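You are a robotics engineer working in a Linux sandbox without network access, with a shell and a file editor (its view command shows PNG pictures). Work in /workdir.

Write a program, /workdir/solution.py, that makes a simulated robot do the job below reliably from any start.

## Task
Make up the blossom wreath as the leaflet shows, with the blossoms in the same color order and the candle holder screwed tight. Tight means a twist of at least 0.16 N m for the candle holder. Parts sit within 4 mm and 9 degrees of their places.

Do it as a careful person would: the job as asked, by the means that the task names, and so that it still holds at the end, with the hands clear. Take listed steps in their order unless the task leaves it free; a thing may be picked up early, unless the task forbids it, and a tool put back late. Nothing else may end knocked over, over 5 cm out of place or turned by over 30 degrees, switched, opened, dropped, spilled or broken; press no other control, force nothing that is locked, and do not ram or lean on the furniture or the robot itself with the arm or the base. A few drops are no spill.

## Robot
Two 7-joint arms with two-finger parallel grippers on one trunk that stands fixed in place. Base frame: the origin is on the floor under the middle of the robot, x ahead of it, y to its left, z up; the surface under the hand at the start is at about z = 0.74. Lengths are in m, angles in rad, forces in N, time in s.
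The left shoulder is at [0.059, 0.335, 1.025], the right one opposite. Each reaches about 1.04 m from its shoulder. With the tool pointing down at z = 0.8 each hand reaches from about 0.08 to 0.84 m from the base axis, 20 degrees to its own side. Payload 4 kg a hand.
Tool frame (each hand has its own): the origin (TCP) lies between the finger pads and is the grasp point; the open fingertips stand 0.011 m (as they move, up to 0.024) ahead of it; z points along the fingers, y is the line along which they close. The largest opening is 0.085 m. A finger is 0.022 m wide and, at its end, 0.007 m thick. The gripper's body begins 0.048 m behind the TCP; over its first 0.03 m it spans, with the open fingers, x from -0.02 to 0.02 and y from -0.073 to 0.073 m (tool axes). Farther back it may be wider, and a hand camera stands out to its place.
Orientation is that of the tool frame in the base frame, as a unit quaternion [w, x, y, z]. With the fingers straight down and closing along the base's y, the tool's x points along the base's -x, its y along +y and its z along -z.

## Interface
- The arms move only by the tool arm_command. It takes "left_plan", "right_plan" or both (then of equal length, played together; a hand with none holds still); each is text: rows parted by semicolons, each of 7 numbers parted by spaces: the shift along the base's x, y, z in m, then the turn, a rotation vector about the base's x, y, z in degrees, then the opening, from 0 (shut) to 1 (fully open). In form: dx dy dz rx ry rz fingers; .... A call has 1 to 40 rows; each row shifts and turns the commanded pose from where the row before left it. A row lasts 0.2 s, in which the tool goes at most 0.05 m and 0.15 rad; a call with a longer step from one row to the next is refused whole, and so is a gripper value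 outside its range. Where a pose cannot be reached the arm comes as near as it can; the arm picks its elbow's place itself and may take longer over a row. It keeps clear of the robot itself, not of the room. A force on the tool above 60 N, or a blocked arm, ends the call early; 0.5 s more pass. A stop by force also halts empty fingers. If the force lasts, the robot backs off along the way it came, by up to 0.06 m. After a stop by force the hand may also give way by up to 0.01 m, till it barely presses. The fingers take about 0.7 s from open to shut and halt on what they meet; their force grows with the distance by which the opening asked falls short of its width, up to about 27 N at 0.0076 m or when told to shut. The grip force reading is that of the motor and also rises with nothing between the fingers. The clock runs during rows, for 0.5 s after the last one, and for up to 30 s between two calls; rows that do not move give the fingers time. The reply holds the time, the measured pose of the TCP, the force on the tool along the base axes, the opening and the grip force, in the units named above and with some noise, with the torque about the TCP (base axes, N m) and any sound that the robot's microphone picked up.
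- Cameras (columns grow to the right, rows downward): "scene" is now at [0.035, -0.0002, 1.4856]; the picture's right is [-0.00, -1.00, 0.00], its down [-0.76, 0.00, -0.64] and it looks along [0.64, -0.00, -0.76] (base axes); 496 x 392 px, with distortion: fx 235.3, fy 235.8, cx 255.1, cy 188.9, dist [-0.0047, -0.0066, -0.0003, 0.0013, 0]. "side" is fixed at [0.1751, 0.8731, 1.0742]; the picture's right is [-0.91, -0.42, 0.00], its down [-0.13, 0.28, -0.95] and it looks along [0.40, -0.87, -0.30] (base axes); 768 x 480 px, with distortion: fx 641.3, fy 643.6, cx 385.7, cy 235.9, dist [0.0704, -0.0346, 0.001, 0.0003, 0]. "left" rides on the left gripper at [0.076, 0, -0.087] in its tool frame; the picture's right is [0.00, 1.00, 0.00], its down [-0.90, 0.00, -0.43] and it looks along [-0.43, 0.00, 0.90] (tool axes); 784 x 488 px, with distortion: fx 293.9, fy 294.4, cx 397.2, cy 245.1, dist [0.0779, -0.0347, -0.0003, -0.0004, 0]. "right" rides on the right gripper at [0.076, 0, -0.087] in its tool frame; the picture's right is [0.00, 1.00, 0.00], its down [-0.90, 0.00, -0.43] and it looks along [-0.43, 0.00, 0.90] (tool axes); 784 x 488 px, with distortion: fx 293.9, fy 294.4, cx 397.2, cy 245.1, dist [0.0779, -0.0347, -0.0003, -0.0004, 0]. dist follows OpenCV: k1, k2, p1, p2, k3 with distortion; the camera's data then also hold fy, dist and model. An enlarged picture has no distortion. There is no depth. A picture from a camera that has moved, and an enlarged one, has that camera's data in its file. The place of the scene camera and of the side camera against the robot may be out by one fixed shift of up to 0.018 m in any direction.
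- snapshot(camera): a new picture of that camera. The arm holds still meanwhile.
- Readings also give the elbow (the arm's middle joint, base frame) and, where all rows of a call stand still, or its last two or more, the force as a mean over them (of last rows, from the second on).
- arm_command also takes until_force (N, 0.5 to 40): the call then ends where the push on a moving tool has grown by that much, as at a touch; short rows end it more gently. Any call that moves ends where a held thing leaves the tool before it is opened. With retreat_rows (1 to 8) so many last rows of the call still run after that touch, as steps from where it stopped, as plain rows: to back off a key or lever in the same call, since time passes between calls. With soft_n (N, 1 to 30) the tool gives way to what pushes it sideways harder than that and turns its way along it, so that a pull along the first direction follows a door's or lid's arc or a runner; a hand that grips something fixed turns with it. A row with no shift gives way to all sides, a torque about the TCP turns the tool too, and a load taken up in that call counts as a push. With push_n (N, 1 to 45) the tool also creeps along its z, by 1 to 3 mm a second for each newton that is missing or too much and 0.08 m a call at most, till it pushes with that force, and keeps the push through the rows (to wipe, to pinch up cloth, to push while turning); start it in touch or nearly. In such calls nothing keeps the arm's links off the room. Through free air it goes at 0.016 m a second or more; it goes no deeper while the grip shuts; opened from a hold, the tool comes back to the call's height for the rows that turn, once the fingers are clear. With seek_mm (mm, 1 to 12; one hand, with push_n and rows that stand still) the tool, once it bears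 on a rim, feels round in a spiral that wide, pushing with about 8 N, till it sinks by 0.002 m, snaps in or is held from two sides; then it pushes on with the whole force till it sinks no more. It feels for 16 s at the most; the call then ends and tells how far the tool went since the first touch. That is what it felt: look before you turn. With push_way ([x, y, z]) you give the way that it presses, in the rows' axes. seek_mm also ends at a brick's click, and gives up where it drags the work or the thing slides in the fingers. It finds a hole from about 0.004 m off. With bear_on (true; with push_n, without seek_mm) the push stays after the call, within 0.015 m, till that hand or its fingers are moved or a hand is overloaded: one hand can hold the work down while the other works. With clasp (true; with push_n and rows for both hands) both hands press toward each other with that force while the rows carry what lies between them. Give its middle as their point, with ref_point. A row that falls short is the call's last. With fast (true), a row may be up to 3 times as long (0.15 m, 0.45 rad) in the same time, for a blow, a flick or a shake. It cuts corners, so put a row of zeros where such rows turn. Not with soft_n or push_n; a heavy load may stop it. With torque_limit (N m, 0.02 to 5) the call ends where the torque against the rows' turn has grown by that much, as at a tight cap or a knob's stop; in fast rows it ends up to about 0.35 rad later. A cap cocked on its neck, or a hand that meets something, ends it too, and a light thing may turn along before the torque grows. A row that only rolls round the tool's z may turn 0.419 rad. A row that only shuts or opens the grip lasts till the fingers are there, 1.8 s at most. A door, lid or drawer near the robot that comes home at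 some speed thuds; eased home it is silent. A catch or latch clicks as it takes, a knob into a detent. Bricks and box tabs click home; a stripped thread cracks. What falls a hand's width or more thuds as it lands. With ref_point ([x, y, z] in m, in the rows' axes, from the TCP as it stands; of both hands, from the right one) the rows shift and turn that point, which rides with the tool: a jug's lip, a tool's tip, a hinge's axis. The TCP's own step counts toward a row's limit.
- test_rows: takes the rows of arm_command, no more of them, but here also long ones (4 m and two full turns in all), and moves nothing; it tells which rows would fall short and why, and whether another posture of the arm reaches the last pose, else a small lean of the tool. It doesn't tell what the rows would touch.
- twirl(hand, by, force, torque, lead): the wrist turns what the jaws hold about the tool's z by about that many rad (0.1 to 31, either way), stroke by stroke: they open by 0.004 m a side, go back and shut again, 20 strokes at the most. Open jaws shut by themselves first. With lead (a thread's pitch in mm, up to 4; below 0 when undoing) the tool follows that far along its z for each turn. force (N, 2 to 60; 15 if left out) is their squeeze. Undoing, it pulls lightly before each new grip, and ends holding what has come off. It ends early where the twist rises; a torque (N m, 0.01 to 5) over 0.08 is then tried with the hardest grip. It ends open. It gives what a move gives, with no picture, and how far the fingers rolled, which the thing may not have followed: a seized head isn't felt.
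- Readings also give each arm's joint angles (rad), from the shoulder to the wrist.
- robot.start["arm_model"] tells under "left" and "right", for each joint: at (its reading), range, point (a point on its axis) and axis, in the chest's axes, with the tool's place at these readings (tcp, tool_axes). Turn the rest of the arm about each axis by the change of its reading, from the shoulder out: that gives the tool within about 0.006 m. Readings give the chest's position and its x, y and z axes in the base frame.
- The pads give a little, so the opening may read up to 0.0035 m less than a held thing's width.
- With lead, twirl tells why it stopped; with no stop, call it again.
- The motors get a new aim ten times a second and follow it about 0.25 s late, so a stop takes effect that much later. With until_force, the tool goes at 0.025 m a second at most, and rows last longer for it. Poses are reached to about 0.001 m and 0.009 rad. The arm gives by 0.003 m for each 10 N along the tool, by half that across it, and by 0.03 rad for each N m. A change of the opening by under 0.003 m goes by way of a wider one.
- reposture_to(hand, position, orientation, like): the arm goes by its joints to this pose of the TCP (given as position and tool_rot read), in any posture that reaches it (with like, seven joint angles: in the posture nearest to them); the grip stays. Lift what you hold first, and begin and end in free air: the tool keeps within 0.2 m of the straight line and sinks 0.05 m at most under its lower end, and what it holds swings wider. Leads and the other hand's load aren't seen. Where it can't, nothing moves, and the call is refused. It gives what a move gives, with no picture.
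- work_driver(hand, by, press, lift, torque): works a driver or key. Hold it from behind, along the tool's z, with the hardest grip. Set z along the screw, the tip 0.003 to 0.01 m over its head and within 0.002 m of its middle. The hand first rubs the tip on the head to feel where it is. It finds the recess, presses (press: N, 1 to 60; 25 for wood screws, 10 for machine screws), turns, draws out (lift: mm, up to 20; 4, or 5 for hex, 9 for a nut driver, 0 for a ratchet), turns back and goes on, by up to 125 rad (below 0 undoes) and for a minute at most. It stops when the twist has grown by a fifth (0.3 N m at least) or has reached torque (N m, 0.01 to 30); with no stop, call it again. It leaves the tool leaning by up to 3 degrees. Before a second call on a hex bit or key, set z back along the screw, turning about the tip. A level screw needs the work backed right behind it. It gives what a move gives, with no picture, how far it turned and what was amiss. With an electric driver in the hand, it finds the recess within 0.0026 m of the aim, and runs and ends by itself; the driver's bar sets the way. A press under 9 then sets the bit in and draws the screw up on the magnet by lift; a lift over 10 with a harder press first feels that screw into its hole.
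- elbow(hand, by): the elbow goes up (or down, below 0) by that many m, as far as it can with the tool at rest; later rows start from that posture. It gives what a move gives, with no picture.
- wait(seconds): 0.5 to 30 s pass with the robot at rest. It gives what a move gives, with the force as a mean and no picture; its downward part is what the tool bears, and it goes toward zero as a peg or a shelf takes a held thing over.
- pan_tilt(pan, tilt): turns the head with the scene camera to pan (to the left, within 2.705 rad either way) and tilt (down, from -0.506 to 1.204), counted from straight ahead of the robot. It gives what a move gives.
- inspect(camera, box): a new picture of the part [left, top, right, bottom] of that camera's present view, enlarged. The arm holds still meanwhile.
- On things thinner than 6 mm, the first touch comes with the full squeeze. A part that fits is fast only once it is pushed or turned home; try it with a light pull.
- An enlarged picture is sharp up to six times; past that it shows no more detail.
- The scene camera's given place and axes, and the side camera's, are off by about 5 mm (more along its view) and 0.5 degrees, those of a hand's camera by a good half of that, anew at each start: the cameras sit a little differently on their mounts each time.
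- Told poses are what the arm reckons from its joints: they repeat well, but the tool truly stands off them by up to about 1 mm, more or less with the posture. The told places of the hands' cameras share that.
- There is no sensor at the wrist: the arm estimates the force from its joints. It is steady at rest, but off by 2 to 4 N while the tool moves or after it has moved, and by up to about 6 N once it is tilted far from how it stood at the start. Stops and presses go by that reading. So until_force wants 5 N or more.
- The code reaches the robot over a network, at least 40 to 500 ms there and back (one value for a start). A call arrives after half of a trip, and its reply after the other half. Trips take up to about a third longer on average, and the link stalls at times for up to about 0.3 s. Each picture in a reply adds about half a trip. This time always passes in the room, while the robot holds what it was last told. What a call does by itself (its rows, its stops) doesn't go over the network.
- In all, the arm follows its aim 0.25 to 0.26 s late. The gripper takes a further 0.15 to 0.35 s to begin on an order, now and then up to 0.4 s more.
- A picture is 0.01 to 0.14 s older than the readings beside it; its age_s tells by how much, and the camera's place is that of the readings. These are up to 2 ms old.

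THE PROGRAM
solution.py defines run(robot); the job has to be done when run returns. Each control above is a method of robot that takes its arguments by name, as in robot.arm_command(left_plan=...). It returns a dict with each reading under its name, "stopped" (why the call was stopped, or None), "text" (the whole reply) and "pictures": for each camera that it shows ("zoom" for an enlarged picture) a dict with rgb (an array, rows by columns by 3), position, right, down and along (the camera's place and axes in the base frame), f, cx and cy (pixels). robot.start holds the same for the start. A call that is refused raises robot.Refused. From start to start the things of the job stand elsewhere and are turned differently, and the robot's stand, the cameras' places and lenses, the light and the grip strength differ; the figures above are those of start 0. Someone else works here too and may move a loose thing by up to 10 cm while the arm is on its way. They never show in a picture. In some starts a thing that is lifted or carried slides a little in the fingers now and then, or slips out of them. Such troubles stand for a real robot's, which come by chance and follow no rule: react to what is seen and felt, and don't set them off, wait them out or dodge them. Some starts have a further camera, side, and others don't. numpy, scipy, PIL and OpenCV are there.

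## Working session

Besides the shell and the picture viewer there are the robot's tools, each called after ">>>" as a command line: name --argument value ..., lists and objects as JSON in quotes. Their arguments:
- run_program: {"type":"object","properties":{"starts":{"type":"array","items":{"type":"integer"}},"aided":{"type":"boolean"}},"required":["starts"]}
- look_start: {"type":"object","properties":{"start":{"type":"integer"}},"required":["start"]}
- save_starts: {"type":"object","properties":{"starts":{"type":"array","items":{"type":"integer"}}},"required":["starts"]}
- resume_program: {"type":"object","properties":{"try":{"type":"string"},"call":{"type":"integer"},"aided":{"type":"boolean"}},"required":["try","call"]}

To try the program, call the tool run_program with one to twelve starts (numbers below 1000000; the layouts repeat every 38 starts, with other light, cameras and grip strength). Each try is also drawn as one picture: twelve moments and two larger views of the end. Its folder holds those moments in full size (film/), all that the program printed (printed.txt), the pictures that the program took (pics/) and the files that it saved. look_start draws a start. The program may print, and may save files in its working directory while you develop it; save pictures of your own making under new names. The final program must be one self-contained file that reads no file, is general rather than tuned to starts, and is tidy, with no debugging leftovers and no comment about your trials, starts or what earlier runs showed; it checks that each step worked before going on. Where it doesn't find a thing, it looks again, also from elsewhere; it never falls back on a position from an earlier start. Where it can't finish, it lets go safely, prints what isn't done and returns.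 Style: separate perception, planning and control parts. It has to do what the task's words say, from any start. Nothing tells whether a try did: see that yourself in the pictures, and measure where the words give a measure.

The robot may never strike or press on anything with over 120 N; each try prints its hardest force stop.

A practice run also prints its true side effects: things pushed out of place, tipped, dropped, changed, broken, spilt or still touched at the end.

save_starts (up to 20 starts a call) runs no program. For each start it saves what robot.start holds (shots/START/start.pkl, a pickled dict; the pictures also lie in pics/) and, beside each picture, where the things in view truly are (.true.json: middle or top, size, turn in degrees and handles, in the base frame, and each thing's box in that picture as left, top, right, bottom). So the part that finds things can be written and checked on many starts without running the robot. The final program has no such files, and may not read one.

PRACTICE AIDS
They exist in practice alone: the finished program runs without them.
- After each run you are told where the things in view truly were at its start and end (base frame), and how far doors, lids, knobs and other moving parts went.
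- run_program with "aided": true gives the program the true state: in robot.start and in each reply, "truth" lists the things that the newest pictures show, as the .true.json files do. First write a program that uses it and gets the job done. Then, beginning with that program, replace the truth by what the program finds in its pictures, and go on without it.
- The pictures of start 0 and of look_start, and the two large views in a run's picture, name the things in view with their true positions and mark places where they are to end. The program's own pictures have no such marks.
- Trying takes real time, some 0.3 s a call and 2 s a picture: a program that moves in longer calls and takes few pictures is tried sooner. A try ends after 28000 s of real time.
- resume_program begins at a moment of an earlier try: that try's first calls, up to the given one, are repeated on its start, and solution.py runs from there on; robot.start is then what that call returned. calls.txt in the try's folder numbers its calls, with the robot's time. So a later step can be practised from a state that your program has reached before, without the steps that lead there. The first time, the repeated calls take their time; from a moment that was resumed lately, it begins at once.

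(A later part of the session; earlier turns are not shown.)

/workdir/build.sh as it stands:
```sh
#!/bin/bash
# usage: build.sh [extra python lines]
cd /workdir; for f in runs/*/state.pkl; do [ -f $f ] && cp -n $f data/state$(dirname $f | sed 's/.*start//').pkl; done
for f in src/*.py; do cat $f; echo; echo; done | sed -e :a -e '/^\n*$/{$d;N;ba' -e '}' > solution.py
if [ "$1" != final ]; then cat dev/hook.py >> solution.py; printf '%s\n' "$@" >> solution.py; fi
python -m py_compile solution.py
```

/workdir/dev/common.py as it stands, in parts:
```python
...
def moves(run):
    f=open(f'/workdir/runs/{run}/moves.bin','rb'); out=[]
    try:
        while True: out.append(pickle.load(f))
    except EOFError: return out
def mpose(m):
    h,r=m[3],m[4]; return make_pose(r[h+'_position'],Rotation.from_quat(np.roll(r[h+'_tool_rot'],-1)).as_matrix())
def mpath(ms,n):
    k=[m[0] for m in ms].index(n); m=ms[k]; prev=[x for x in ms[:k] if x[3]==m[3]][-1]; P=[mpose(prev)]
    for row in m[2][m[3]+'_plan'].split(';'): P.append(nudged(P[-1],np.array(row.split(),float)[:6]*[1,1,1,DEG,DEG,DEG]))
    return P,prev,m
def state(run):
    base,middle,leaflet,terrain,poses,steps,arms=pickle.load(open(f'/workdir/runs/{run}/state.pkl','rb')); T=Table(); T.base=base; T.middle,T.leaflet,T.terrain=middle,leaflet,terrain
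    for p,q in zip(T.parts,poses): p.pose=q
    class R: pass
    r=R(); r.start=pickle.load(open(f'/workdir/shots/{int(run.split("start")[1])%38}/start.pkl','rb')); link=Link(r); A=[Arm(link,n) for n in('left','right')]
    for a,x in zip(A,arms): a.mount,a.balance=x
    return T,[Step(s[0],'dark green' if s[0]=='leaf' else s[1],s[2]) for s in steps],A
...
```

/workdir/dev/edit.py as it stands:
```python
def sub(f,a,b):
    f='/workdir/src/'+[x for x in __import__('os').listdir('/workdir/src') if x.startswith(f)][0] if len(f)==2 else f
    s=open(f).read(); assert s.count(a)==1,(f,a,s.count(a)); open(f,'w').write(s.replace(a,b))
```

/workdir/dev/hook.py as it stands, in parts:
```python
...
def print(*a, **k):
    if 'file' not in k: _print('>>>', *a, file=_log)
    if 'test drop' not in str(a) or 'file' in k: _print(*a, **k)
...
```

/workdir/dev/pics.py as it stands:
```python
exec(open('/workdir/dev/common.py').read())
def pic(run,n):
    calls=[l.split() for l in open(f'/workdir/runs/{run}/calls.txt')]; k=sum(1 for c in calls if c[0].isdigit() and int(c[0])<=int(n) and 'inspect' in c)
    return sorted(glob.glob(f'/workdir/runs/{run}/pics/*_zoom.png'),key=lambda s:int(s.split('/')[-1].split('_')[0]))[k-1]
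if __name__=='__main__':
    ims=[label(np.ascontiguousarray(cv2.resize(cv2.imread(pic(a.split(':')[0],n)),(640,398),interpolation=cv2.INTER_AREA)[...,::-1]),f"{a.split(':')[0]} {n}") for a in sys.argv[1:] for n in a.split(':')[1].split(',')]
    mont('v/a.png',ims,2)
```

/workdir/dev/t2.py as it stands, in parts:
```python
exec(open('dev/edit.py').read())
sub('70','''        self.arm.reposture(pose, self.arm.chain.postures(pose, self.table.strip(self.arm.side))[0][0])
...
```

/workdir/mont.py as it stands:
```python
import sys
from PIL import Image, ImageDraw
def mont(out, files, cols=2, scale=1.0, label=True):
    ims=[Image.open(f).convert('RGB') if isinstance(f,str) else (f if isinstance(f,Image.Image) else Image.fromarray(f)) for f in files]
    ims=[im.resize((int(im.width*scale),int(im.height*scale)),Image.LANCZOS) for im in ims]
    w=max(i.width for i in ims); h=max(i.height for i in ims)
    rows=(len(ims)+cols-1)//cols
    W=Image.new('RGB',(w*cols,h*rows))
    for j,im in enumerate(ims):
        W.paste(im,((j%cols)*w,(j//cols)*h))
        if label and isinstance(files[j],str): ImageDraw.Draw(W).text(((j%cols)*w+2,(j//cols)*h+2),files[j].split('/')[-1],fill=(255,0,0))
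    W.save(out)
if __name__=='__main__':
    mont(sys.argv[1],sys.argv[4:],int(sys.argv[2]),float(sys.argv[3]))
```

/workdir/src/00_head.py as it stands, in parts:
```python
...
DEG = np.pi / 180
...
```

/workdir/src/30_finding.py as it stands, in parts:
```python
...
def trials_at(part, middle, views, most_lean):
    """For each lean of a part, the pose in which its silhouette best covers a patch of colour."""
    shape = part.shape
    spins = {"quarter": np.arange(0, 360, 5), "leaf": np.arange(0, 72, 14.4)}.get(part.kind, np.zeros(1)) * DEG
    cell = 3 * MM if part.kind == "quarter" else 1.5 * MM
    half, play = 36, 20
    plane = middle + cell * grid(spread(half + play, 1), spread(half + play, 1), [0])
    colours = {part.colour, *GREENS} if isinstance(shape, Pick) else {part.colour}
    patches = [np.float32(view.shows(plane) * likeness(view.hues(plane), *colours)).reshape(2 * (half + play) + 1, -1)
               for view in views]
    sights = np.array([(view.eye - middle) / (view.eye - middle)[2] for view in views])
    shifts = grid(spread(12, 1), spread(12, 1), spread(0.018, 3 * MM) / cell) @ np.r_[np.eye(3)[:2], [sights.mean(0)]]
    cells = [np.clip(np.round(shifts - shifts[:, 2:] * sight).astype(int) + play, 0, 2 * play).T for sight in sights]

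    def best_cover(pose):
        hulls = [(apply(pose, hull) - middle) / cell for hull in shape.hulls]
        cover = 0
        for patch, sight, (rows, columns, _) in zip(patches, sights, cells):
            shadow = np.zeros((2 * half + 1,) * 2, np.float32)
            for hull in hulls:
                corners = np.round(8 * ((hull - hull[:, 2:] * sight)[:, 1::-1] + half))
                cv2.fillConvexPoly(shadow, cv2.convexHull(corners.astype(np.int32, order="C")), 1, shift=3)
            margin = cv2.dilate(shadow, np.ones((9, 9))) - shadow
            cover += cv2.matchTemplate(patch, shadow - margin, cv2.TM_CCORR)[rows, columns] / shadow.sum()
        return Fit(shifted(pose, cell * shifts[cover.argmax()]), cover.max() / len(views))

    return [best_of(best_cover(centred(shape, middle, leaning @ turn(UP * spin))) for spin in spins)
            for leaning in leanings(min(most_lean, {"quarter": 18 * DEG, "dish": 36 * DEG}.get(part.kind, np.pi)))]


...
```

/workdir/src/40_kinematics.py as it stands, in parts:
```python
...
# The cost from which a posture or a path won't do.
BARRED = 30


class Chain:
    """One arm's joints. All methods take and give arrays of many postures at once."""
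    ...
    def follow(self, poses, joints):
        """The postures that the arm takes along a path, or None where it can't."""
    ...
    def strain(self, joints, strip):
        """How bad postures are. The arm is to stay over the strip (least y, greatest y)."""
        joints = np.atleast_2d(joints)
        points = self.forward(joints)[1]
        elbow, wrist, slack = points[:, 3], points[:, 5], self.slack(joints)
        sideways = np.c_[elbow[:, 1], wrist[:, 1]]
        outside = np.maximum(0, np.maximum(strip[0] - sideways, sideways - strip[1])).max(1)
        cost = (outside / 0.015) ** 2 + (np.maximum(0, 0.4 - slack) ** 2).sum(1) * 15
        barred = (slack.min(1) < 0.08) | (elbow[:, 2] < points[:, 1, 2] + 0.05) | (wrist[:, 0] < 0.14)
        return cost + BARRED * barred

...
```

```bash
cd /workdir && cat > dev/t.py <<'E'
exec(open('dev/common.py').read())
T,steps,A=state('031_start12'); a=A[1]; print(a.chain.low,a.chain.high)
ms=moves('031_start12')
for m in ms:
    if 312<=m[0]<=324: print(m[0],np.round(m[4]['right_joint angles'],2), mpose(m)[:3,2].round(2), mpose(m)[:3,0].round(2))
P,prev,m=mpath(ms,320)
print(a.chain.follow(P,np.array(prev[4]['right_joint angles'])))
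print([p[:3,3].round(3) for p in P])
import glob
E=[]
for r in glob.glob('runs/0[23]*_start*'):
    try: mm=moves(r.split('/')[1])
    except Exception as e: continue
    e=[(round(x[4][x[3]+'_joint angles'][3],2),x[0]) for x in mm]
    if e: print(r,sorted(e)[:5])
E
python dev/t.py; grep -n "^#320" runs/031_start12/log.txt; sed -n 390,425p runs/031_start12/log.txt | cut -c1-200
```

```text
[-3.0543 -2.1991 -3.0543  0.0349 -3.0543 -2.042  -3.0543] [3.0543 2.1991 3.0543 2.5307 3.0543 2.042  3.0543]
313 [-0.16  0.87 -0.2   1.27  0.16  0.84  0.09] [ 0.17  0.02 -0.98] [0.98 0.14 0.18]
314 [-0.15  0.92 -0.19  1.26  0.17  0.8   0.08] [ 0.17  0.02 -0.98] [0.98 0.14 0.18]
315 [-0.16  0.92 -0.19  1.26  0.17  0.8   0.09] [ 0.17  0.02 -0.98] [0.97 0.15 0.18]
316 [-0.16  0.89 -0.2   1.25  0.16  0.84  0.1 ] [ 0.17  0.02 -0.98] [0.97 0.15 0.18]
317 [ 0.61  1.04 -0.2   0.72  0.21  1.22 -0.21] [ 0.15  0.09 -0.98] [0.85 0.51 0.18]
320 [ 0.64  1.29 -0.18  0.14  0.2   1.58 -0.13] [ 0.11  0.06 -0.99] [0.85 0.51 0.13]
321 [ 0.64  1.29 -0.18  0.14  0.2   1.58 -0.13] [ 0.11  0.06 -0.99] [0.85 0.51 0.13]
322 [-0.15  0.88 -0.19  1.23  0.15  0.88  0.1 ] [ 0.17  0.02 -0.99] [0.98 0.14 0.17]
323 [-0.15  0.92 -0.18  1.25  0.16  0.81  0.1 ] [ 0.17  0.02 -0.99] [0.98 0.14 0.17]
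324 [-0.15  0.92 -0.18  1.25  0.16  0.81  0.1 ] [ 0.17  0.02 -0.99] [0.97 0.14 0.17]
None
[array([0.631, 0.114, 0.878]), array([0.654, 0.123, 0.878]), array([0.676, 0.132, 0.878]), array([0.676, 0.132, 0.869]), array([0.676, 0.132, 0.86 ]), array([0.676, 0.132, 0.86 ]), array([0.676, 0.132, 0.86 ])]
runs/023_start0 [(0.02, 3), (0.06, 2), (0.66, 1), (1.2, 4)]
runs/025_start8 [(0.43, 59), (0.49, 55), (0.53, 56), (0.54, 57), (0.55, 58)]
runs/026_start3 [(1.07, 47), (1.07, 95), (1.08, 334), (1.09, 450), (1.1, 560)]
runs/031_start9 [(0.6, 165), (0.65, 172), (0.7, 322), (0.71, 168), (0.72, 68)]
runs/031_start12 [(0.14, 320), (0.14, 321), (0.16, 247), (0.2, 243), (0.25, 347)]
runs/031_start11 [(0.29, 34), (0.31, 316), (0.37, 317), (0.41, 318), (0.41, 319)]
runs/025_start10 [(0.2, 169), (0.36, 165), (0.37, 319), (0.4, 166), (0.42, 167)]
runs/029_start8 [(0.43, 15), (0.49, 11), (0.51, 12), (0.53, 13), (0.53, 14)]
runs/026_start10 [(0.26, 268), (0.27, 139), (0.27, 380), (0.29, 212), (0.29, 324)]
runs/024_start3 [(0.99, 268), (1.01, 238), (1.1, 264), (1.13, 265), (1.15, 193)]
runs/025_start14 [(0.83, 134), (0.93, 451), (0.94, 211), (0.95, 407), (0.97, 283)]
runs/031_start7 [(0.23, 62), (0.33, 58), (0.38, 59), (0.41, 60), (0.41, 61)]
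runs/030_start2 [(0.3, 80), (0.41, 15), (0.47, 11), (0.5, 12), (0.53, 13)]
runs/024_start2 [(0.4, 59), (0.47, 55), (0.5, 56), (0.52, 57), (0.52, 58)]
runs/025_start13 [(0.72, 238), (0.87, 208), (0.87, 234), (0.9, 235), (0.91, 283)]
runs/028_start2 [(0.41, 15), (0.47, 11), (0.5, 12), (0.53, 13), (0.53, 14)]
runs/030_start8 [(0.43, 15), (0.46, 80), (0.49, 11), (0.53, 12), (0.54, 13)]
runs/024_start0 [(0.52, 262), (0.6, 258), (0.61, 31), (0.62, 255), (0.64, 259)]
runs/025_start3 [(0.89, 240), (1.02, 210), (1.04, 236), (1.06, 237), (1.06, 315)]
runs/027_start2 [(0.41, 15), (0.49, 11), (0.52, 12), (0.53, 13), (0.53, 14)]
375:#320 t758.6 r 6  p[660.9 125.2 877.9] F[ 0.5  0.6 -0.1] o12.4 g45 right hand out of reach, approached as far as the arm can: row 2 (row 2: the arm is stretched; short by 0.017 m and 0.035 rad)
   find #337 3 views 24s [('purple blossom', (53, [680.0, -356.0, 760.0], np.float64(0.58)))]
#338 t831.5 r 11  p[ 395.8 -198.   875. ] F[0.5 0.3 0.5] o25.7 g0 
   sight_lying #339 purple blossom sup 0.82 d[ 0.2 -0.1 -0.9  0.3 -0.3  0. ] tilt 0.2 at [ 381.7 -194.   739.2]  0.2s
      true [ 382. -194.] foot 740 tilt 0 yaw 42.0
#340 t833.8 r 5  p[ 387.8 -195.7  829.7] F[0.  0.8 0.2] o25.7 g0 
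#341 t836.3 r 8 {'until_force': 9} p[ 383.2 -194.6  799.8] F[1.1 0.7 0.7] o25.7 g0 
#342 t838.3 r 2  p[ 383.3 -194.7  799.8] F[1.5 0.6 1.7] o12.4 g45 
#343 t839.6 r 3  p[ 383.1 -194.1  822.1] F[2.2 0.6 0.2] o12.4 g45 
#344 t845.1 r 20  p[631.2 114.9 877.5] F[1.3 1.  0.5] o12.4 g45 
   sight_held #345 purple blossom sup 0.70 d[-0.2  0.5  0.3  0.7  0.3  0.3] tilt 0.9 at [632.  116.2 816.6]  0.2s
      true [632. 116.] foot 817 tilt 1 yaw -88.0
   sight_fixed #346  sup 0.66 d[ 0.2 -0.  -0.   0.   0.  -0.2] tilt 0.0 at [565.8  99.  761.8]  0.2s
      true [564. 100.] foot 748 tilt 0 yaw -89.0
#347 t848.3 r 6  p[673.6 130.4 860.3] F[ 1.8  2.1 -0.3] o12.4 g45 
#348 t849.6 r 3  p[673.9 130.2 843.8] F[1.2 1.8 0.8] o12.4 g45 
#349 t852.4 r 10 {'until_force': 9} p[674.1 130.3 823.7] F[0.5 0.4 4.8] o12.4 g45 
#350 t854.3 r 2  p[674.  130.2 823.7] F[1.5 1.1 0.3] o25.7 g0 
#351 t856.5 r 7  p[662.7 124.3 893.8] F[ 2.   0.6 -0.3] o25.7 g0 
   sight_lying #352 purple blossom sup 0.82 d[ 0.9  0.2 -0.2  0.  -0.5  0.1] tilt 0.5 at [675.8 130.4 763.7]  0.2s
      true [675. 131.] foot 764 tilt 0 yaw -88.0
#353 t861.8 r 13  p[ 637.9 -352.6  855.7] F[0.9 0.9 1.1] o25.7 g0 
   sight_lying #354 purple blossom sup 0.79 d[ 0.4 -0.5 -0.6 -0.2  0.1 -0.1] tilt 52.6 at [ 705.5 -358.1  740.2]  0.3s
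      true [ 688. -356.] foot 718 tilt 52 yaw 80.0
#355 t864.2 r 5  p[ 652.3 -353.8  811.4] F[0.8 1.2 1.4] o25.7 g0 
#356 t866.5 r 8 {'until_force': 9} p[ 661.1 -354.4  782.4] F[2.  1.3 1.1] o25.7 g0 
#357 t868.2 r 2  p[ 661.1 -354.4  782.7] F[1.8 1.  1.4] o12.4 g45 
#358 t869.5 r 3  p[ 661.2 -354.2  804.9] F[1.5 1.6 0.3] o12.4 g45 
#359 t875.4 r 21  p[455.6  91.1 877.6] F[1.9 1.5 1. ] o12.4 g44 
   sight_held #360 purple blossom sup 0.79 d[ 0.4 -0.1  0.6  0.3 -0.2  0.2] tilt 0.2 at [453.1  96.8 816.6]  0.3s
      true [453.  97.] foot 817 tilt 1 yaw 16.0
   sight_fixed #361  sup 0.61 d[-1.  -0.  -0.  -0.  -0.  -0.2] tilt 0.0 at [564.7  99.  761.8]  0.2s
      true [564. 100.] foot 748 tilt 0 yaw -89.0
#362 t878.5 r 6  p[458.   62.8 861. ] F[ 1.8  0.9 -0.1] o12.1 g44 
#363 t879.9 r 3  p[458.5  62.8 843.7] F[ 1.4  1.4 -0.6] o12.1 g44 
#364 t882.6 r 10 {'until_force': 9} p[458.4  62.8 824.6] F[0.6 0.9 7.6] o12.1 g45 
#365 t884.6 r 2  p[458.4  62.6 824.6] F[ 1.7  2.7 -0.1] o25.7 g0 
```

```bash
cd /workdir && cat dev/edit.py && python - <<'E'
exec(open('dev/edit.py').read())
sub('40','''BARRED = 30
''','''BARRED = 30
# How far each joint likes to stay from its stops; a nearly straight elbow leaves little reach to spare.
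EASY_SLACK = np.array([0.4, 0.4, 0.4, 0.68, 0.4, 0.4, 0.4])
''')
sub('40','np.maximum(0, 0.4 - slack)','np.maximum(0, EASY_SLACK - slack)')
sub('30','{"quarter": 18 * DEG, "dish": 36 * DEG}.get(part.kind, np.pi)','36 * DEG if part.kind in ("quarter", "dish") else np.pi')
E
./build.sh "SKIP=True" "KEEP=lambda s:s[4:6]+s[18:]" "DROP=lambda s:s.kind in('candle','glass')"; ls data
```

```text
def sub(f,a,b):
    f='/workdir/src/'+[x for x in __import__('os').listdir('/workdir/src') if x.startswith(f)][0] if len(f)==2 else f
    s=open(f).read(); assert s.count(a)==1,(f,a,s.count(a)); open(f,'w').write(s.replace(a,b))
found.pkl
leaflet.pkl
round.pkl
s0.pkl
s1.pkl
s10.pkl
s11.pkl
s12.pkl
s13.pkl
s14.pkl
s15.pkl
s16.pkl
s17.pkl
s18.pkl
s19.pkl
s2.pkl
s3.pkl
s4.pkl
s5.pkl
s6.pkl
s7.pkl
s8.pkl
s9.pkl
setup1.pkl
setup10.pkl
setup11.pkl
setup12.pkl
setup13.pkl
setup14.pkl
setup15.pkl
setup16.pkl
setup17.pkl
setup18.pkl
setup19.pkl
setup2.pkl
setup3.pkl
setup4.pkl
setup5.pkl
setup6.pkl
setup7.pkl
setup8.pkl
setup9.pkl
state0.pkl
state10.pkl
state11.pkl
state12.pkl
state13.pkl
state14.pkl
state2.pkl
state3.pkl
state7.pkl
state8.pkl
state9.pkl
```

>>> run_program --starts '[7,9,11,14]' --aided true

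```text
start 7: the program ran to its end; ended at 457 s after 142 calls; force stops 0; side effects: none; picture: runs/032_start7/film.png
truly, at the start (base frame, m): wreath base middle [0.565, 0.0, 0.764], turned -90.0 degrees; ring quarter middle [0.438, 0.325, 0.757], turned 0.0 degrees; ring quarter middle [0.514, 0.325, 0.757], turned 0.0 degrees; ring quarter middle [0.59, 0.325, 0.757], turned 0.0 degrees; ring quarter middle [0.666, 0.325, 0.757], turned 0.0 degrees; blossom pick middle [0.376, -0.169, 0.762], turned -102.0 degrees; leaf pick middle [0.432, -0.293, 0.769], turned -61.0 degrees; blossom pick middle [0.573, -0.472, 0.762], turned 13.0 degrees; blossom pick middle [0.702, -0.364, 0.77], turned -30.0 degrees; leaf pick middle [0.513, -0.204, 0.769], turned 26.0 degrees; blossom pick middle [0.59, -0.205, 0.772], turned 55.0 degrees; blossom pick middle [0.417, -0.47, 0.762], turned 113.0 degrees; leaf pick middle [0.669, -0.202, 0.769], turned 113.0 degrees; blossom pick middle [0.43, -0.375, 0.772], turned 142.0 degrees; blossom pick middle [0.586, -0.326, 0.77], turned -6.0 degrees; leaf pick middle [0.677, -0.476, 0.759], turned -130.0 degrees
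truly, at the end (base frame, m): wreath base middle [0.567, 0.003, 0.764], turned -92.0 degrees; ring quarter middle [0.425, 0.298, 0.757], turned 2.0 degrees; ring quarter middle [0.514, 0.325, 0.757], turned 0.0 degrees; ring quarter middle [0.59, 0.325, 0.757], turned 0.0 degrees; ring quarter middle [0.666, 0.325, 0.757], turned 0.0 degrees; blossom pick middle [0.376, -0.169, 0.762], turned -102.0 degrees; leaf pick middle [0.432, -0.293, 0.769], turned -61.0 degrees; blossom pick middle [0.573, -0.472, 0.762], turned 13.0 degrees; blossom pick middle [0.702, -0.364, 0.77], turned -30.0 degrees; leaf pick middle [0.513, -0.204, 0.769], turned 26.0 degrees; blossom pick middle [0.59, -0.205, 0.772], turned 55.0 degrees; blossom pick middle [0.417, -0.47, 0.762], turned 113.0 degrees; leaf pick middle [0.669, -0.202, 0.769], turned 113.0 degrees; blossom pick middle [0.43, -0.375, 0.772], turned 142.0 degrees; blossom pick middle [0.586, -0.326, 0.77], turned -6.0 degrees; leaf pick middle [0.677, -0.476, 0.759], turned -130.0 degrees
The wreath is made up.

start 9: the program ran to its end; ended at 448 s after 164 calls; force stops 0; side effects: none; picture: runs/032_start9/film.png
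truly, at the start (base frame, m): wreath base middle [0.515, 0.0, 0.764], turned -90.0 degrees; ring quarter middle [0.373, 0.331, 0.757], turned -178.0 degrees; ring quarter middle [0.464, 0.325, 0.757], turned 0.0 degrees; ring quarter middle [0.54, 0.325, 0.757], turned 0.0 degrees; ring quarter middle [0.616, 0.325, 0.757], turned 0.0 degrees; blossom pick middle [0.38, -0.205, 0.772], turned -90.0 degrees; leaf pick middle [0.382, -0.293, 0.769], turned -61.0 degrees; blossom pick middle [0.665, -0.453, 0.762], turned -1.0 degrees; blossom pick middle [0.62, -0.344, 0.77], turned 100.0 degrees; leaf pick middle [0.463, -0.204, 0.769], turned 26.0 degrees; blossom pick middle [0.329, -0.104, 0.762], turned 29.0 degrees; blossom pick middle [0.543, -0.319, 0.77], turned 7.0 degrees; leaf pick middle [0.619, -0.202, 0.769], turned 113.0 degrees; blossom pick middle [0.332, -0.414, 0.762], turned 18.0 degrees; blossom pick middle [0.536, -0.455, 0.762], turned -76.0 degrees; leaf pick middle [0.711, -0.284, 0.759], turned 96.0 degrees
truly, at the end (base frame, m): wreath base middle [0.514, 0.002, 0.764], turned -91.0 degrees; ring quarter middle [0.373, 0.331, 0.757], turned -178.0 degrees; ring quarter middle [0.464, 0.325, 0.757], turned 0.0 degrees; ring quarter middle [0.54, 0.325, 0.757], turned 0.0 degrees; ring quarter middle [0.616, 0.325, 0.757], turned 0.0 degrees; blossom pick middle [0.38, -0.205, 0.772], turned -90.0 degrees; leaf pick middle [0.382, -0.293, 0.769], turned -61.0 degrees; blossom pick middle [0.665, -0.453, 0.762], turned -1.0 degrees; blossom pick middle [0.62, -0.344, 0.77], turned 100.0 degrees; leaf pick middle [0.463, -0.204, 0.769], turned 26.0 degrees; blossom pick middle [0.329, -0.104, 0.762], turned 29.0 degrees; blossom pick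 middle [0.543, -0.319, 0.77], turned 7.0 degrees; leaf pick middle [0.619, -0.202, 0.769], turned 113.0 degrees; blossom pick middle [0.332, -0.414, 0.762], turned 18.0 degrees; blossom pick middle [0.536, -0.455, 0.762], turned -76.0 degrees; leaf pick middle [0.711, -0.284, 0.759], turned 96.0 degrees
The wreath is made up.

start 11: the program ran to its end; ended at 448 s after 164 calls; force stops 0; side effects: none; picture: runs/032_start11/film.png
truly, at the start (base frame, m): wreath base middle [0.565, 0.1, 0.764], turned -90.0 degrees; ring quarter middle [0.438, 0.425, 0.757], turned 0.0 degrees; ring quarter middle [0.514, 0.425, 0.757], turned 0.0 degrees; ring quarter middle [0.59, 0.425, 0.757], turned 0.0 degrees; ring quarter middle [0.666, 0.425, 0.757], turned 0.0 degrees; blossom pick middle [0.401, -0.105, 0.77], turned 58.0 degrees; leaf pick middle [0.378, -0.017, 0.759], turned -170.0 degrees; blossom pick middle [0.378, -0.358, 0.762], turned 89.0 degrees; blossom pick middle [0.675, -0.37, 0.762], turned -121.0 degrees; leaf pick middle [0.513, -0.104, 0.769], turned 26.0 degrees; blossom pick middle [0.59, -0.105, 0.772], turned 55.0 degrees; blossom pick middle [0.59, -0.373, 0.762], turned 10.0 degrees; leaf pick middle [0.669, -0.102, 0.769], turned 113.0 degrees; blossom pick middle [0.375, -0.203, 0.762], turned 47.0 degrees; blossom pick middle [0.664, -0.259, 0.771], turned 111.0 degrees; leaf pick middle [0.773, -0.17, 0.759], turned 62.0 degrees
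truly, at the end (base frame, m): wreath base middle [0.561, 0.101, 0.764], turned -96.0 degrees; ring quarter middle [0.438, 0.425, 0.757], turned 0.0 degrees; ring quarter middle [0.514, 0.425, 0.757], turned 0.0 degrees; ring quarter middle [0.59, 0.425, 0.757], turned 0.0 degrees; ring quarter middle [0.666, 0.425, 0.757], turned 0.0 degrees; blossom pick middle [0.401, -0.105, 0.77], turned 58.0 degrees; leaf pick middle [0.378, -0.017, 0.759], turned -170.0 degrees; blossom pick middle [0.378, -0.358, 0.762], turned 89.0 degrees; blossom pick middle [0.675, -0.37, 0.762], turned -121.0 degrees; leaf pick middle [0.513, -0.104, 0.769], turned 26.0 degrees; blossom pick middle [0.59, -0.105, 0.772], turned 55.0 degrees; blossom pick middle [0.59, -0.373, 0.762], turned 10.0 degrees; leaf pick middle [0.669, -0.102, 0.769], turned 113.0 degrees; blossom pick middle [0.375, -0.203, 0.762], turned 47.0 degrees; blossom pick middle [0.664, -0.259, 0.771], turned 111.0 degrees; leaf pick middle [0.773, -0.17, 0.759], turned 62.0 degrees
Trying to seat the clear glass: the clear glass did not go in
Trying to seat the clear glass: the clear glass did not go in
Trying to seat the clear glass: the clear glass did not go in
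Trying to seat the clear glass: the clear glass did not go in
The wreath is made up.

start 14: the program ran to its end; ended at 494 s after 174 calls; force stops 0; side effects: none; picture: runs/032_start14/film.png
truly, at the start (base frame, m): wreath base middle [0.415, -0.05, 0.764], turned -90.0 degrees; ring quarter middle [0.25, 0.303, 0.757], turned -166.0 degrees; ring quarter middle [0.364, 0.275, 0.757], turned 0.0 degrees; ring quarter middle [0.44, 0.275, 0.757], turned 0.0 degrees; ring quarter middle [0.516, 0.275, 0.757], turned 0.0 degrees; blossom pick middle [0.227, -0.184, 0.762], turned 82.0 degrees; leaf pick middle [0.244, -0.327, 0.767], turned 97.0 degrees; blossom pick middle [0.36, -0.425, 0.772], turned -32.0 degrees; blossom pick middle [0.479, -0.475, 0.77], turned -16.0 degrees; leaf pick middle [0.363, -0.254, 0.769], turned 26.0 degrees; blossom pick middle [0.44, -0.255, 0.772], turned 55.0 degrees; blossom pick middle [0.346, -0.507, 0.762], turned -21.0 degrees; leaf pick middle [0.519, -0.252, 0.769], turned 113.0 degrees; blossom pick middle [0.223, -0.492, 0.762], turned -75.0 degrees; blossom pick middle [0.561, -0.509, 0.762], turned -69.0 degrees; leaf pick middle [0.517, -0.341, 0.769], turned -160.0 degrees
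truly, at the end (base frame, m): wreath base middle [0.413, -0.047, 0.764], turned -94.0 degrees; ring quarter middle [0.25, 0.303, 0.757], turned -166.0 degrees; ring quarter middle [0.364, 0.275, 0.757], turned 0.0 degrees; ring quarter middle [0.44, 0.275, 0.757], turned 0.0 degrees; ring quarter middle [0.516, 0.275, 0.757], turned 0.0 degrees; blossom pick middle [0.227, -0.184, 0.762], turned 82.0 degrees; leaf pick middle [0.244, -0.327, 0.767], turned 97.0 degrees; blossom pick middle [0.36, -0.425, 0.772], turned -32.0 degrees; blossom pick middle [0.479, -0.475, 0.77], turned -16.0 degrees; leaf pick middle [0.363, -0.254, 0.769], turned 26.0 degrees; blossom pick middle [0.44, -0.255, 0.772], turned 55.0 degrees; blossom pick middle [0.346, -0.507, 0.762], turned -21.0 degrees; leaf pick middle [0.519, -0.252, 0.769], turned 113.0 degrees; blossom pick middle [0.223, -0.492, 0.762], turned -75.0 degrees; blossom pick middle [0.561, -0.509, 0.762], turned -69.0 degrees; leaf pick middle [0.517, -0.341, 0.769], turned -160.0 degrees
Trying to seat the brass holder: the seat of the brass holder was not where it should be
The wreath is made up.
```

```bash
cd /workdir && for s in 7 9 11 14; do echo == $s; grep -E 'find #|>>>|(lying|held).*(glass|candle)' runs/032_start$s/log.txt | cut -c1-200; done
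```

```text
== 7
   sight_lying #46 white candle sup 0.61 d[ 0.9 -0.7  0.6 -0.1 -0.3  0. ] tilt 0.1 at [367.  293.3 740.6]  0.2s
>>> Trying to seat the white candle: test drop
   find #74 9 views 8s [('white candle', (91, [436.0, 159.0, 765.0], np.float64(0.65)))]
   find #80 3 views 9s [('white candle', (90, [436.0, 159.0, 765.0], np.float64(0.49)))]
   sight_lying #82 white candle sup 0.73 d[ 0.1 -0.   0.3 -0.3 -0.2 -0.1] tilt 90.1 at [417.5 181.5 765.1]  0.2s
   sight_held #88 white candle sup 0.73 d[ 0.1 -1.  -0.2 -0.2 -0.4 -0.3] tilt 0.4 at [560.8 -30.6 837. ]  0.2s
   sight_lying #95 white candle sup 0.63 d[ 0.1  0.4 -0.4  0.2 -0.2 -0. ] tilt 0.2 at [567.7   3.3 783.4]  0.2s
   sight_lying #97 clear glass sup 0.61 d[-0.1  0.  -0.   0.  -0.1 -0. ] tilt 0.2 at [677.7 187.1 749.1]  0.1s
>>> Trying to seat the clear glass: test drop
   find #119 6 views 25s [('clear glass', (91, [587.0, 121.0, 789.0], np.float64(0.52)))]
   find #125 3 views 17s [('clear glass', (90, [587.0, 121.0, 788.0], np.float64(0.48)))]
   sight_lying #127 clear glass sup 0.58 d[ 0.2  1.1  1.3 -0.6  0.1 -0. ] tilt 90.5 at [575.   66.2 789.2]  0.1s
   sight_held #133 clear glass sup 0.51 d[ 0.9  0.4 -0.5  0.  -0.5  0.5] tilt 0.8 at [523.6   3.5 900.3]  0.1s
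   sight_lying #141 clear glass sup 0.55 d[ 0.1 -0.3  0.2 -0.1  0.1 -0. ] tilt 0.2 at [568.2   2.1 766. ]  0.2s
>>> The wreath is made up.
== 9
   sight_lying #46 white candle sup 0.75 d[-0.  -0.5  0.  -0.5 -0.4  0. ] tilt 0.3 at [542.6 187.  747.6]  0.2s
>>> Trying to seat the white candle: test drop
   find #68 6 views 17s [('white candle', (91, [481.0, 95.0, 778.0], np.float64(0.5)))]
   find #74 3 views 8s [('white candle', (90, [481.0, 95.0, 778.0], np.float64(0.46)))]
   find #80 3 views 16s [('white candle', (90, [481.0, 95.0, 779.0], np.float64(0.49)))]
   find #86 3 views 9s [('white candle', (90, [481.0, 95.0, 779.0], np.float64(0.47)))]
   sight_lying #88 white candle sup 0.70 d[ 0.1  0.1 -0.7 -0.1  0.1  0. ] tilt 90.2 at [499.6 117.8 778. ]  0.3s
   find #102 3 views 11s [('white candle', (90, [493.0, 189.0, 765.0], np.float64(0.65)))]
   find #108 3 views 10s [('white candle', (89, [493.0, 189.0, 764.0], np.float64(0.57)))]
   sight_lying #110 white candle sup 0.79 d[-0.3  0.4  0.   0.5 -0.1  0. ] tilt 90.0 at [497.7 218.2 763.8]  0.3s
   sight_held #116 white candle sup 0.72 d[-0.4 -0.4  1.  -0.2  0.2  0. ] tilt 0.2 at [499.8 -25.7 836.6]  0.1s
   sight_lying #123 white candle sup 0.58 d[-0.9  0.5  0.1 -0.2  0.1  0. ] tilt 0.2 at [512.4   1.5 782.4]  0.2s
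   sight_lying #125 clear glass sup 0.59 d[ 0.6 -0.4 -0.4 -0.1 -0.2  0. ] tilt 0.3 at [628.3 187.2 747.6]  0.1s
>>> Trying to seat the clear glass: test drop
   find #147 6 views 1s [('clear glass', (0, [617.0, 164.0, 804.0], np.float64(0.59)))]
   sight_lying #149 clear glass sup 0.63 d[ 0.   0.4  0.2  0.1 -0.   0. ] tilt 0.2 at [616.9 164.8 747.2]  0.2s
   sight_held #155 clear glass sup 0.59 d[-0.1 -0.1  0.5 -0.2  0.1 -0. ] tilt 0.5 at [520.8  45.3 898.8]  0.2s
   sight_lying #163 clear glass sup 0.57 d[ 0.1 -0.4  0.2 -0.   0.  -0. ] tilt 0.1 at [514.9   0.3 764.5]  0.2s
>>> The wreath is made up.
== 11
   sight_lying #46 white candle sup 0.71 d[-0.4  0.  -0.4 -0.1  0.3  0. ] tilt 0.2 at [615.6 293.9 749.7]  0.2s
>>> Trying to seat the white candle: test drop
   find #68 6 views 1s [('white candle', (1, [563.0, 190.0, 792.0], np.float64(0.47)))]
   sight_lying #70 white candle sup 0.55 d[ 0.8 -0.1 -0.2  0.5 -1.1  0. ] tilt 0.3 at [563.6 189.8 762.5]  0.2s
   sight_held #76 white candle sup 0.68 d[ 0.   0.2 -1.  -0.2  0.1 -0. ] tilt 0.1 at [554.8 159.5 835.8]  0.1s
   sight_lying #83 white candle sup 0.55 d[-0.  -0.8 -0.2 -0.4 -0.1  0. ] tilt 0.4 at [560.9 100.7 783.5]  0.2s
   sight_lying #85 clear glass sup 0.47 d[ 0.5 -0.5 -0.7 -0.1 -0.2  0. ] tilt 0.3 at [678.1 287.6 748.8]  0.2s
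>>> Trying to seat the clear glass: test drop
   find #107 6 views 23s [('clear glass', (89, [632.0, 96.0, 789.0], np.float64(0.43)))]
   find #114 3 views 21s [('clear glass', (90, [632.0, 96.0, 788.0], np.float64(0.41)))]
   sight_lying #117 clear glass sup 0.56 d[-0.4  0.  -0.2  0.3 -0.  -0.1] tilt 90.1 at [625.8  39.8 788.3]  0.2s
   sight_held #123 clear glass sup 0.46 d[ 0.8  1.  -2.2  0.2 -0.2  0.2] tilt 0.5 at [534.2  93.1 898.6]  1.1s
>>> Trying to seat the clear glass: the clear glass did not go in
   sight_held #131 clear glass sup 0.46 d[-0.  0.  0. -0.  0. -0.] tilt 0.1 at [532.2 100.7 901.3]  1.0s
>>> Trying to seat the clear glass: the clear glass did not go in
   sight_held #139 clear glass sup 0.45 d[ 0.  0. -0. -0. -0.  0.] tilt 0.4 at [533.  100.4 900.3]  1.0s
>>> Trying to seat the clear glass: the clear glass did not go in
   sight_held #147 clear glass sup 0.46 d[-0.  0.  0.  0.  0. -0.] tilt 0.2 at [532.  100.1 900.8]  1.1s
>>> Trying to seat the clear glass: the clear glass did not go in
   sight_held #155 clear glass sup 0.46 d[-0. -0.  0.  0.  0. -0.] tilt 0.2 at [531.7 100.8 900.5]  1.2s
   sight_lying #163 clear glass sup 0.47 d[-1.  -0.1  0.1 -0.2  0.2  0. ] tilt 0.3 at [560.7 100.8 765.9]  0.2s
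>>> The wreath is made up.
== 14
>>> Trying to seat the brass holder: the seat of the brass holder was not where it should be
   sight_lying #52 white candle sup 0.75 d[ 0.1  0.3  0.3  0.  -0.  -0. ] tilt 0.2 at [442.6 136.9 748.2]  0.2s
>>> Trying to seat the white candle: test drop
   find #74 6 views 11s [('white candle', (92, [456.0, 129.0, 766.0], np.float64(0.62)))]
   find #80 3 views 12s [('white candle', (91, [456.0, 129.0, 766.0], np.float64(0.63)))]
   find #86 3 views 5s [('white candle', (91, [456.0, 129.0, 765.0], np.float64(0.66)))]
   find #92 3 views 13s [('white candle', (91, [456.0, 129.0, 766.0], np.float64(0.5)))]
   sight_lying #94 white candle sup 0.80 d[ 0.3  0.  -1.1  0.4 -0.1  0.1] tilt 90.6 at [450.6 100.8 765.3]  0.2s
   find #108 3 views 1s [('white candle', (0, [538.0, 61.0, 778.0], np.float64(0.74)))]
   sight_lying #110 white candle sup 0.73 d[-0.1 -0.2 -0.2 -0.   0.3 -0. ] tilt 0.2 at [538.5  60.8 748.3]  0.2s
   sight_held #116 white candle sup 0.68 d[ 0.2  0.4 -0.4 -0.1 -0.1 -0. ] tilt 0.2 at [425.5   9.6 834.3]  0.2s
   sight_lying #123 white candle sup 0.60 d[ 0.4 -0.9  0.  -0.2 -0.1  0. ] tilt 0.2 at [413.2 -48.  783.2]  0.2s
   sight_lying #125 clear glass sup 0.57 d[-0.6  0.7 -0.5  0.1 -0.  -0. ] tilt 0.1 at [527.  137.2 747.7]  0.2s
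>>> Trying to seat the clear glass: test drop
   find #147 6 views 25s [('clear glass', (90, [443.0, 57.0, 789.0], np.float64(0.46)))]
   find #153 3 views 21s [('clear glass', (90, [443.0, 56.0, 788.0], np.float64(0.46)))]
   sight_lying #159 clear glass sup 0.55 d[ 0.2  1.4  0.3 -0.5 -0.1  0.2] tilt 90.7 at [455.2   1.9 788.5]  0.2s
   sight_held #165 clear glass sup 0.51 d[ 3.   2.8 -1.3  1.4 -1.4  0. ] tilt 1.9 at [386.6 -54.8 898.1]  1.2s
   sight_lying #173 clear glass sup 0.59 d[-0.3  0.   0.5  0.2 -0.1 -0. ] tilt 0.2 at [412.3 -47.  765.7]  0.2s
>>> The wreath is made up.
```

```bash
cd /workdir && sed -n '/^#118/,$p' runs/032_start11/log.txt | cut -c1-200; grep -B8 -A14 '>>> Trying to seat the brass' runs/032_start14/log.txt | cut -c1-200; python dev/pics.py 032_start11:123,124,131,155,156,163
```

```text
#118 t360.4 l 4  p[639.4 175.2 823.6] F[1.9 1.5 2.5] o66.0 g0 
#119 t364.4 l 13 {'until_force': 9} p[635.7 134.8 794.9] F[1.8 1.6 0.7] o66.0 g0 
#120 t365.8 l 2  p[635.2 135.5 795.1] F[2.  1.5 0.9] o52.4 g40 
#121 t367.0 l 3  p[634.5 135.5 817.1] F[ 1.9  1.7 -1.4] o52.4 g40 
#122 t372.0 l 16  p[529.6  86.6 996.1] F[ 2.  -1.1  1.2] o52.4 g40 
   sight_held #123 clear glass sup 0.46 d[ 0.8  1.  -2.2  0.2 -0.2  0.2] tilt 0.5 at [534.2  93.1 898.6]  1.1s
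   sight_fixed #124  sup 0.54 d[ 1.2 -0.6  0.   0.  -0.   0. ] tilt 0.0 at [562.1 100.8 762.7]  0.2s
      true [561. 101.] foot 748 tilt 0 yaw -96.0
#125 t375.4 l 5  p[558.3  95.  981.7] F[ 0.5 -0.4  0.5] o52.4 g40 
#126 t376.6 l 3  p[557.8  94.6 964. ] F[ 1.6 -0.9  1. ] o52.4 g40 
#127 t379.7 l 40 {'until_force': 9} p[557.8  94.6 942.2] F[ 0.4 -0.1  2.6] o52.4 g40 stopped in row 12 (left hand)
#128 t381.1 l 4  p[557.6  94.5 972. ] F[ 0.5 -0.4 -1.3] o52.4 g40 
>>> Trying to seat the clear glass: the clear glass did not go in
#129 t382.6 l 4  p[557.7  94.6 971.5] F[-0.1 -0.8 -0.9] o52.4 g40 
#130 t385.1 l 5  p[528.5  94.4 998.8] F[-0.7 -0.4  0. ] o52.4 g40 
   sight_held #131 clear glass sup 0.46 d[-0.  0.  0. -0.  0. -0.] tilt 0.1 at [532.2 100.7 901.3]  1.0s
   sight_fixed #132  sup 0.54 d[-0.1 -0.2  0.   0.  -0.   0. ] tilt 0.0 at [562.  100.6 762.7]  0.2s
      true [561. 101.] foot 748 tilt 0 yaw -96.0
#133 t388.4 l 6  p[558.3  94.1 981.4] F[-0.2 -0.5  1.5] o52.4 g40 
#134 t389.7 l 3  p[558.5  93.9 963.8] F[ 1.  -0.6  0.2] o52.4 g40 
#135 t392.7 l 40 {'until_force': 9} p[558.1  94.7 942.5] F[0.2 0.9 3.5] o52.4 g40 stopped in row 12 (left hand)
#136 t394.1 l 4  p[558.4  94.3 971.6] F[ 0.2 -0.5 -0.6] o52.4 g40 
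>>> Trying to seat the clear glass: the clear glass did not go in
#137 t395.6 l 4  p[558.3  94.3 971.2] F[-0.2 -0.5 -1.1] o52.4 g39 
#138 t398.0 l 5  p[528.6  94.4 997.8] F[ 1.9 -1.4  0.4] o52.4 g40 
   sight_held #139 clear glass sup 0.45 d[ 0.  0. -0. -0. -0.  0.] tilt 0.4 at [533.  100.4 900.3]  1.0s
   sight_fixed #140  sup 0.57 d[-0.4 -0.   0.   0.  -0.   0. ] tilt 0.0 at [561.6 100.6 762.7]  0.2s
      true [561. 101.] foot 748 tilt 0 yaw -96.0
#141 t401.4 l 6  p[557.9  93.3 980.6] F[-0.5 -0.2  1.8] o52.4 g40 
#142 t402.6 l 3  p[558.   93.4 964.2] F[ 0.5 -0.5  1.2] o52.4 g40 
#143 t405.8 l 40 {'until_force': 9} p[557.6  93.7 942.1] F[-0.7 -0.6  2.5] o52.4 g39 stopped in row 13 (left hand)
#144 t407.2 l 4  p[557.5  93.7 971.4] F[ 0.2 -0.3 -1.1] o52.4 g40 
>>> Trying to seat the clear glass: the clear glass did not go in
#145 t408.7 l 4  p[557.5  93.7 970.9] F[ 0.2  0.  -1.4] o52.4 g40 
#146 t411.2 l 5  p[528.   94.2 998.3] F[ 0.4 -0.8 -0.2] o52.4 g40 
   sight_held #147 clear glass sup 0.46 d[-0.  0.  0.  0.  0. -0.] tilt 0.2 at [532.  100.1 900.8]  1.1s
   sight_fixed #148  sup 0.56 d[-0.   0.2  0.   0.  -0.   0. ] tilt 0.0 at [561.6 100.8 762.7]  0.3s
      true [561. 101.] foot 748 tilt 0 yaw -96.0
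#149 t414.8 l 6  p[558.7  94.5 981.3] F[ 0.9 -0.4  1. ] o52.4 g40 
#150 t416.0 l 3  p[558.4  94.7 964.3] F[ 0.2 -0.2 -0.1] o52.4 g40 
#151 t419.1 l 40 {'until_force': 9} p[558.3  95.5 942. ] F[-0.3 -0.1  3.1] o52.4 g40 stopped in row 12 (left hand)
#152 t420.5 l 4  p[558.2  94.7 971.5] F[ 0.9 -0.3 -1.5] o52.4 g40 
>>> Trying to seat the clear glass: the clear glass did not go in
#153 t421.9 l 4  p[558.4  94.7 971. ] F[ 0.8  0.  -1. ] o52.4 g40 
#154 t424.4 l 5  p[527.9  94.2 998. ] F[ 1.9 -1.1  0.5] o52.4 g40 
   sight_held #155 clear glass sup 0.46 d[-0. -0.  0.  0.  0. -0.] tilt 0.2 at [531.7 100.8 900.5]  1.2s
   sight_fixed #156  sup 0.59 d[ 0.1  0.1  0.   0.  -0.   0. ] tilt 0.0 at [561.7 100.9 762.7]  0.3s
      true [561. 101.] foot 748 tilt 0 yaw -96.0
#157 t428.0 l 6  p[556.9  93.6 980.8] F[-0.2 -0.7  0.9] o52.4 g39 
#158 t429.2 l 3  p[556.7  94.8 964.5] F[ 1.5 -0.8  1.5] o52.4 g40 
#159 t437.9 l 40 {'until_force': 9} p[557.1  94.7 864.1] F[ 0.9 -0.2  0.8] o52.4 g39 
#160 t439.4 l 3 {'until_force': 9} p[557.1  94.5 863.5] F[ 0.6 -0.7  1.4] o52.4 g39 stopped in row 3 (left hand)
#161 t441.0 l 2  p[557.1  94.5 863.5] F[ 0.9 -0.8  0.9] o66.4 g0 
#162 t443.2 l 8  p[535.6  56.6 924.9] F[1.5 0.4 0.4] o66.0 g0 
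   sight_lying #163 clear glass sup 0.47 d[-1.  -0.1  0.1 -0.2  0.2  0. ] tilt 0.3 at [560.7 100.8 765.9]  0.2s
#164 t447.7 l 12  p[ 399.7  519.8 1048.2] F[0.8 0.6 0.3] o66.4 g0 
>>> The wreath is made up.
#20 t48.3 l 8 {'until_force': 9} p[200.6  12.8 774. ] F[-0.9  0.   0.7] o54.8 g0 
#21 t49.6 l 2  p[200.2  12.6 774.1] F[-0.2 -0.3 -0.4] o41.6 g42 
#22 t50.8 l 3  p[200.2  12.3 796.7] F[-0.2 -0.1 -2.8] o41.6 g42 
#23 t55.2 l 14  p[396.1 -54.8 841.4] F[-0.8  1.3 -0.4] o41.6 g42 
   sight_held #24 brass holder sup 0.84 d[ 0.7  0.5  0.2  0.4 -0.3  0.1] tilt 0.2 at [387.4 -59.8 809.2]  0.4s
   sight_fixed #25  sup 0.39 d[-0.3  0.4 -0.   0.   0.  -0. ] tilt 0.0 at [414.6 -49.8 762.1] NONE 0.2s
      true [415. -50.] foot 748 tilt 0 yaw -90.0
#26 t59.3 l 12  p[461.3 -38.9 965.7] F[-0.1  0.  -2.4] o41.6 g42 
>>> Trying to seat the brass holder: the seat of the brass holder was not where it should be
#28 t61.5 l 4  p[461.3 -38.8 965.6] F[ 0.1 -0.3 -2.4] o41.6 g42 
#29 t65.5 l 12  p[395.9 -54.8 841.3] F[1.2 1.3 0.7] o41.6 g42 
   sight_held #30 brass holder sup 0.83 d[-0. -0. -0. -0.  0.  0.] tilt 0.1 at [387.2 -59.9 809.1]  0.3s
   sight_fixed #31  sup 0.43 d[-0.8 -0.2 -0.  -0.   0.  -0. ] tilt 0.0 at [414.3 -50.2 762.1]  0.1s
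      true [415. -50.] foot 748 tilt 0 yaw -90.0
#32 t67.7 l 5  p[422.9 -44.6 827.5] F[ 0.1 -0.2  1.7] o41.6 g42 
#33 t68.8 l 3  p[422.9 -44.6 810.5] F[-1.3 -0.1 -0.3] o41.6 g41 
#34 t71.0 l 7 {'until_force': 9} p[423.7 -44.7 801.2] F[-0.3  1.2  0.8] o41.2 g42 stopped in row 7 (left hand)
#35 t72.3 l 2  p[423.7 -44.7 801.2] F[-0.1  0.7  0.6] o55.6 g0 
#36 t74.5 l 8  p[476.2 -13.2 844. ] F[-0.2  0.  -0.4] o55.6 g0 
   sight_lying #37 brass holder sup 0.77 d[ 0.3  0.2  0.8 -0.1  0.1 -0. ] tilt 0.1 at [414.6 -49.9 769. ]  0.2s
#38 t77.9 l 10  p[414.2 -50.6 844.8] F[1.  0.4 0.2] o55.6 g0 
#39 t80.7 l 11 {'until_force': 9} p[413.8 -50.3 803.6] F[ 0.8 -0.2  0.4] o55.6 g0 
#40 t84.0 r 12  p[ 482.3 -172.   808.6] F[1.7 0.7 0.9] o0.0 g34 
```

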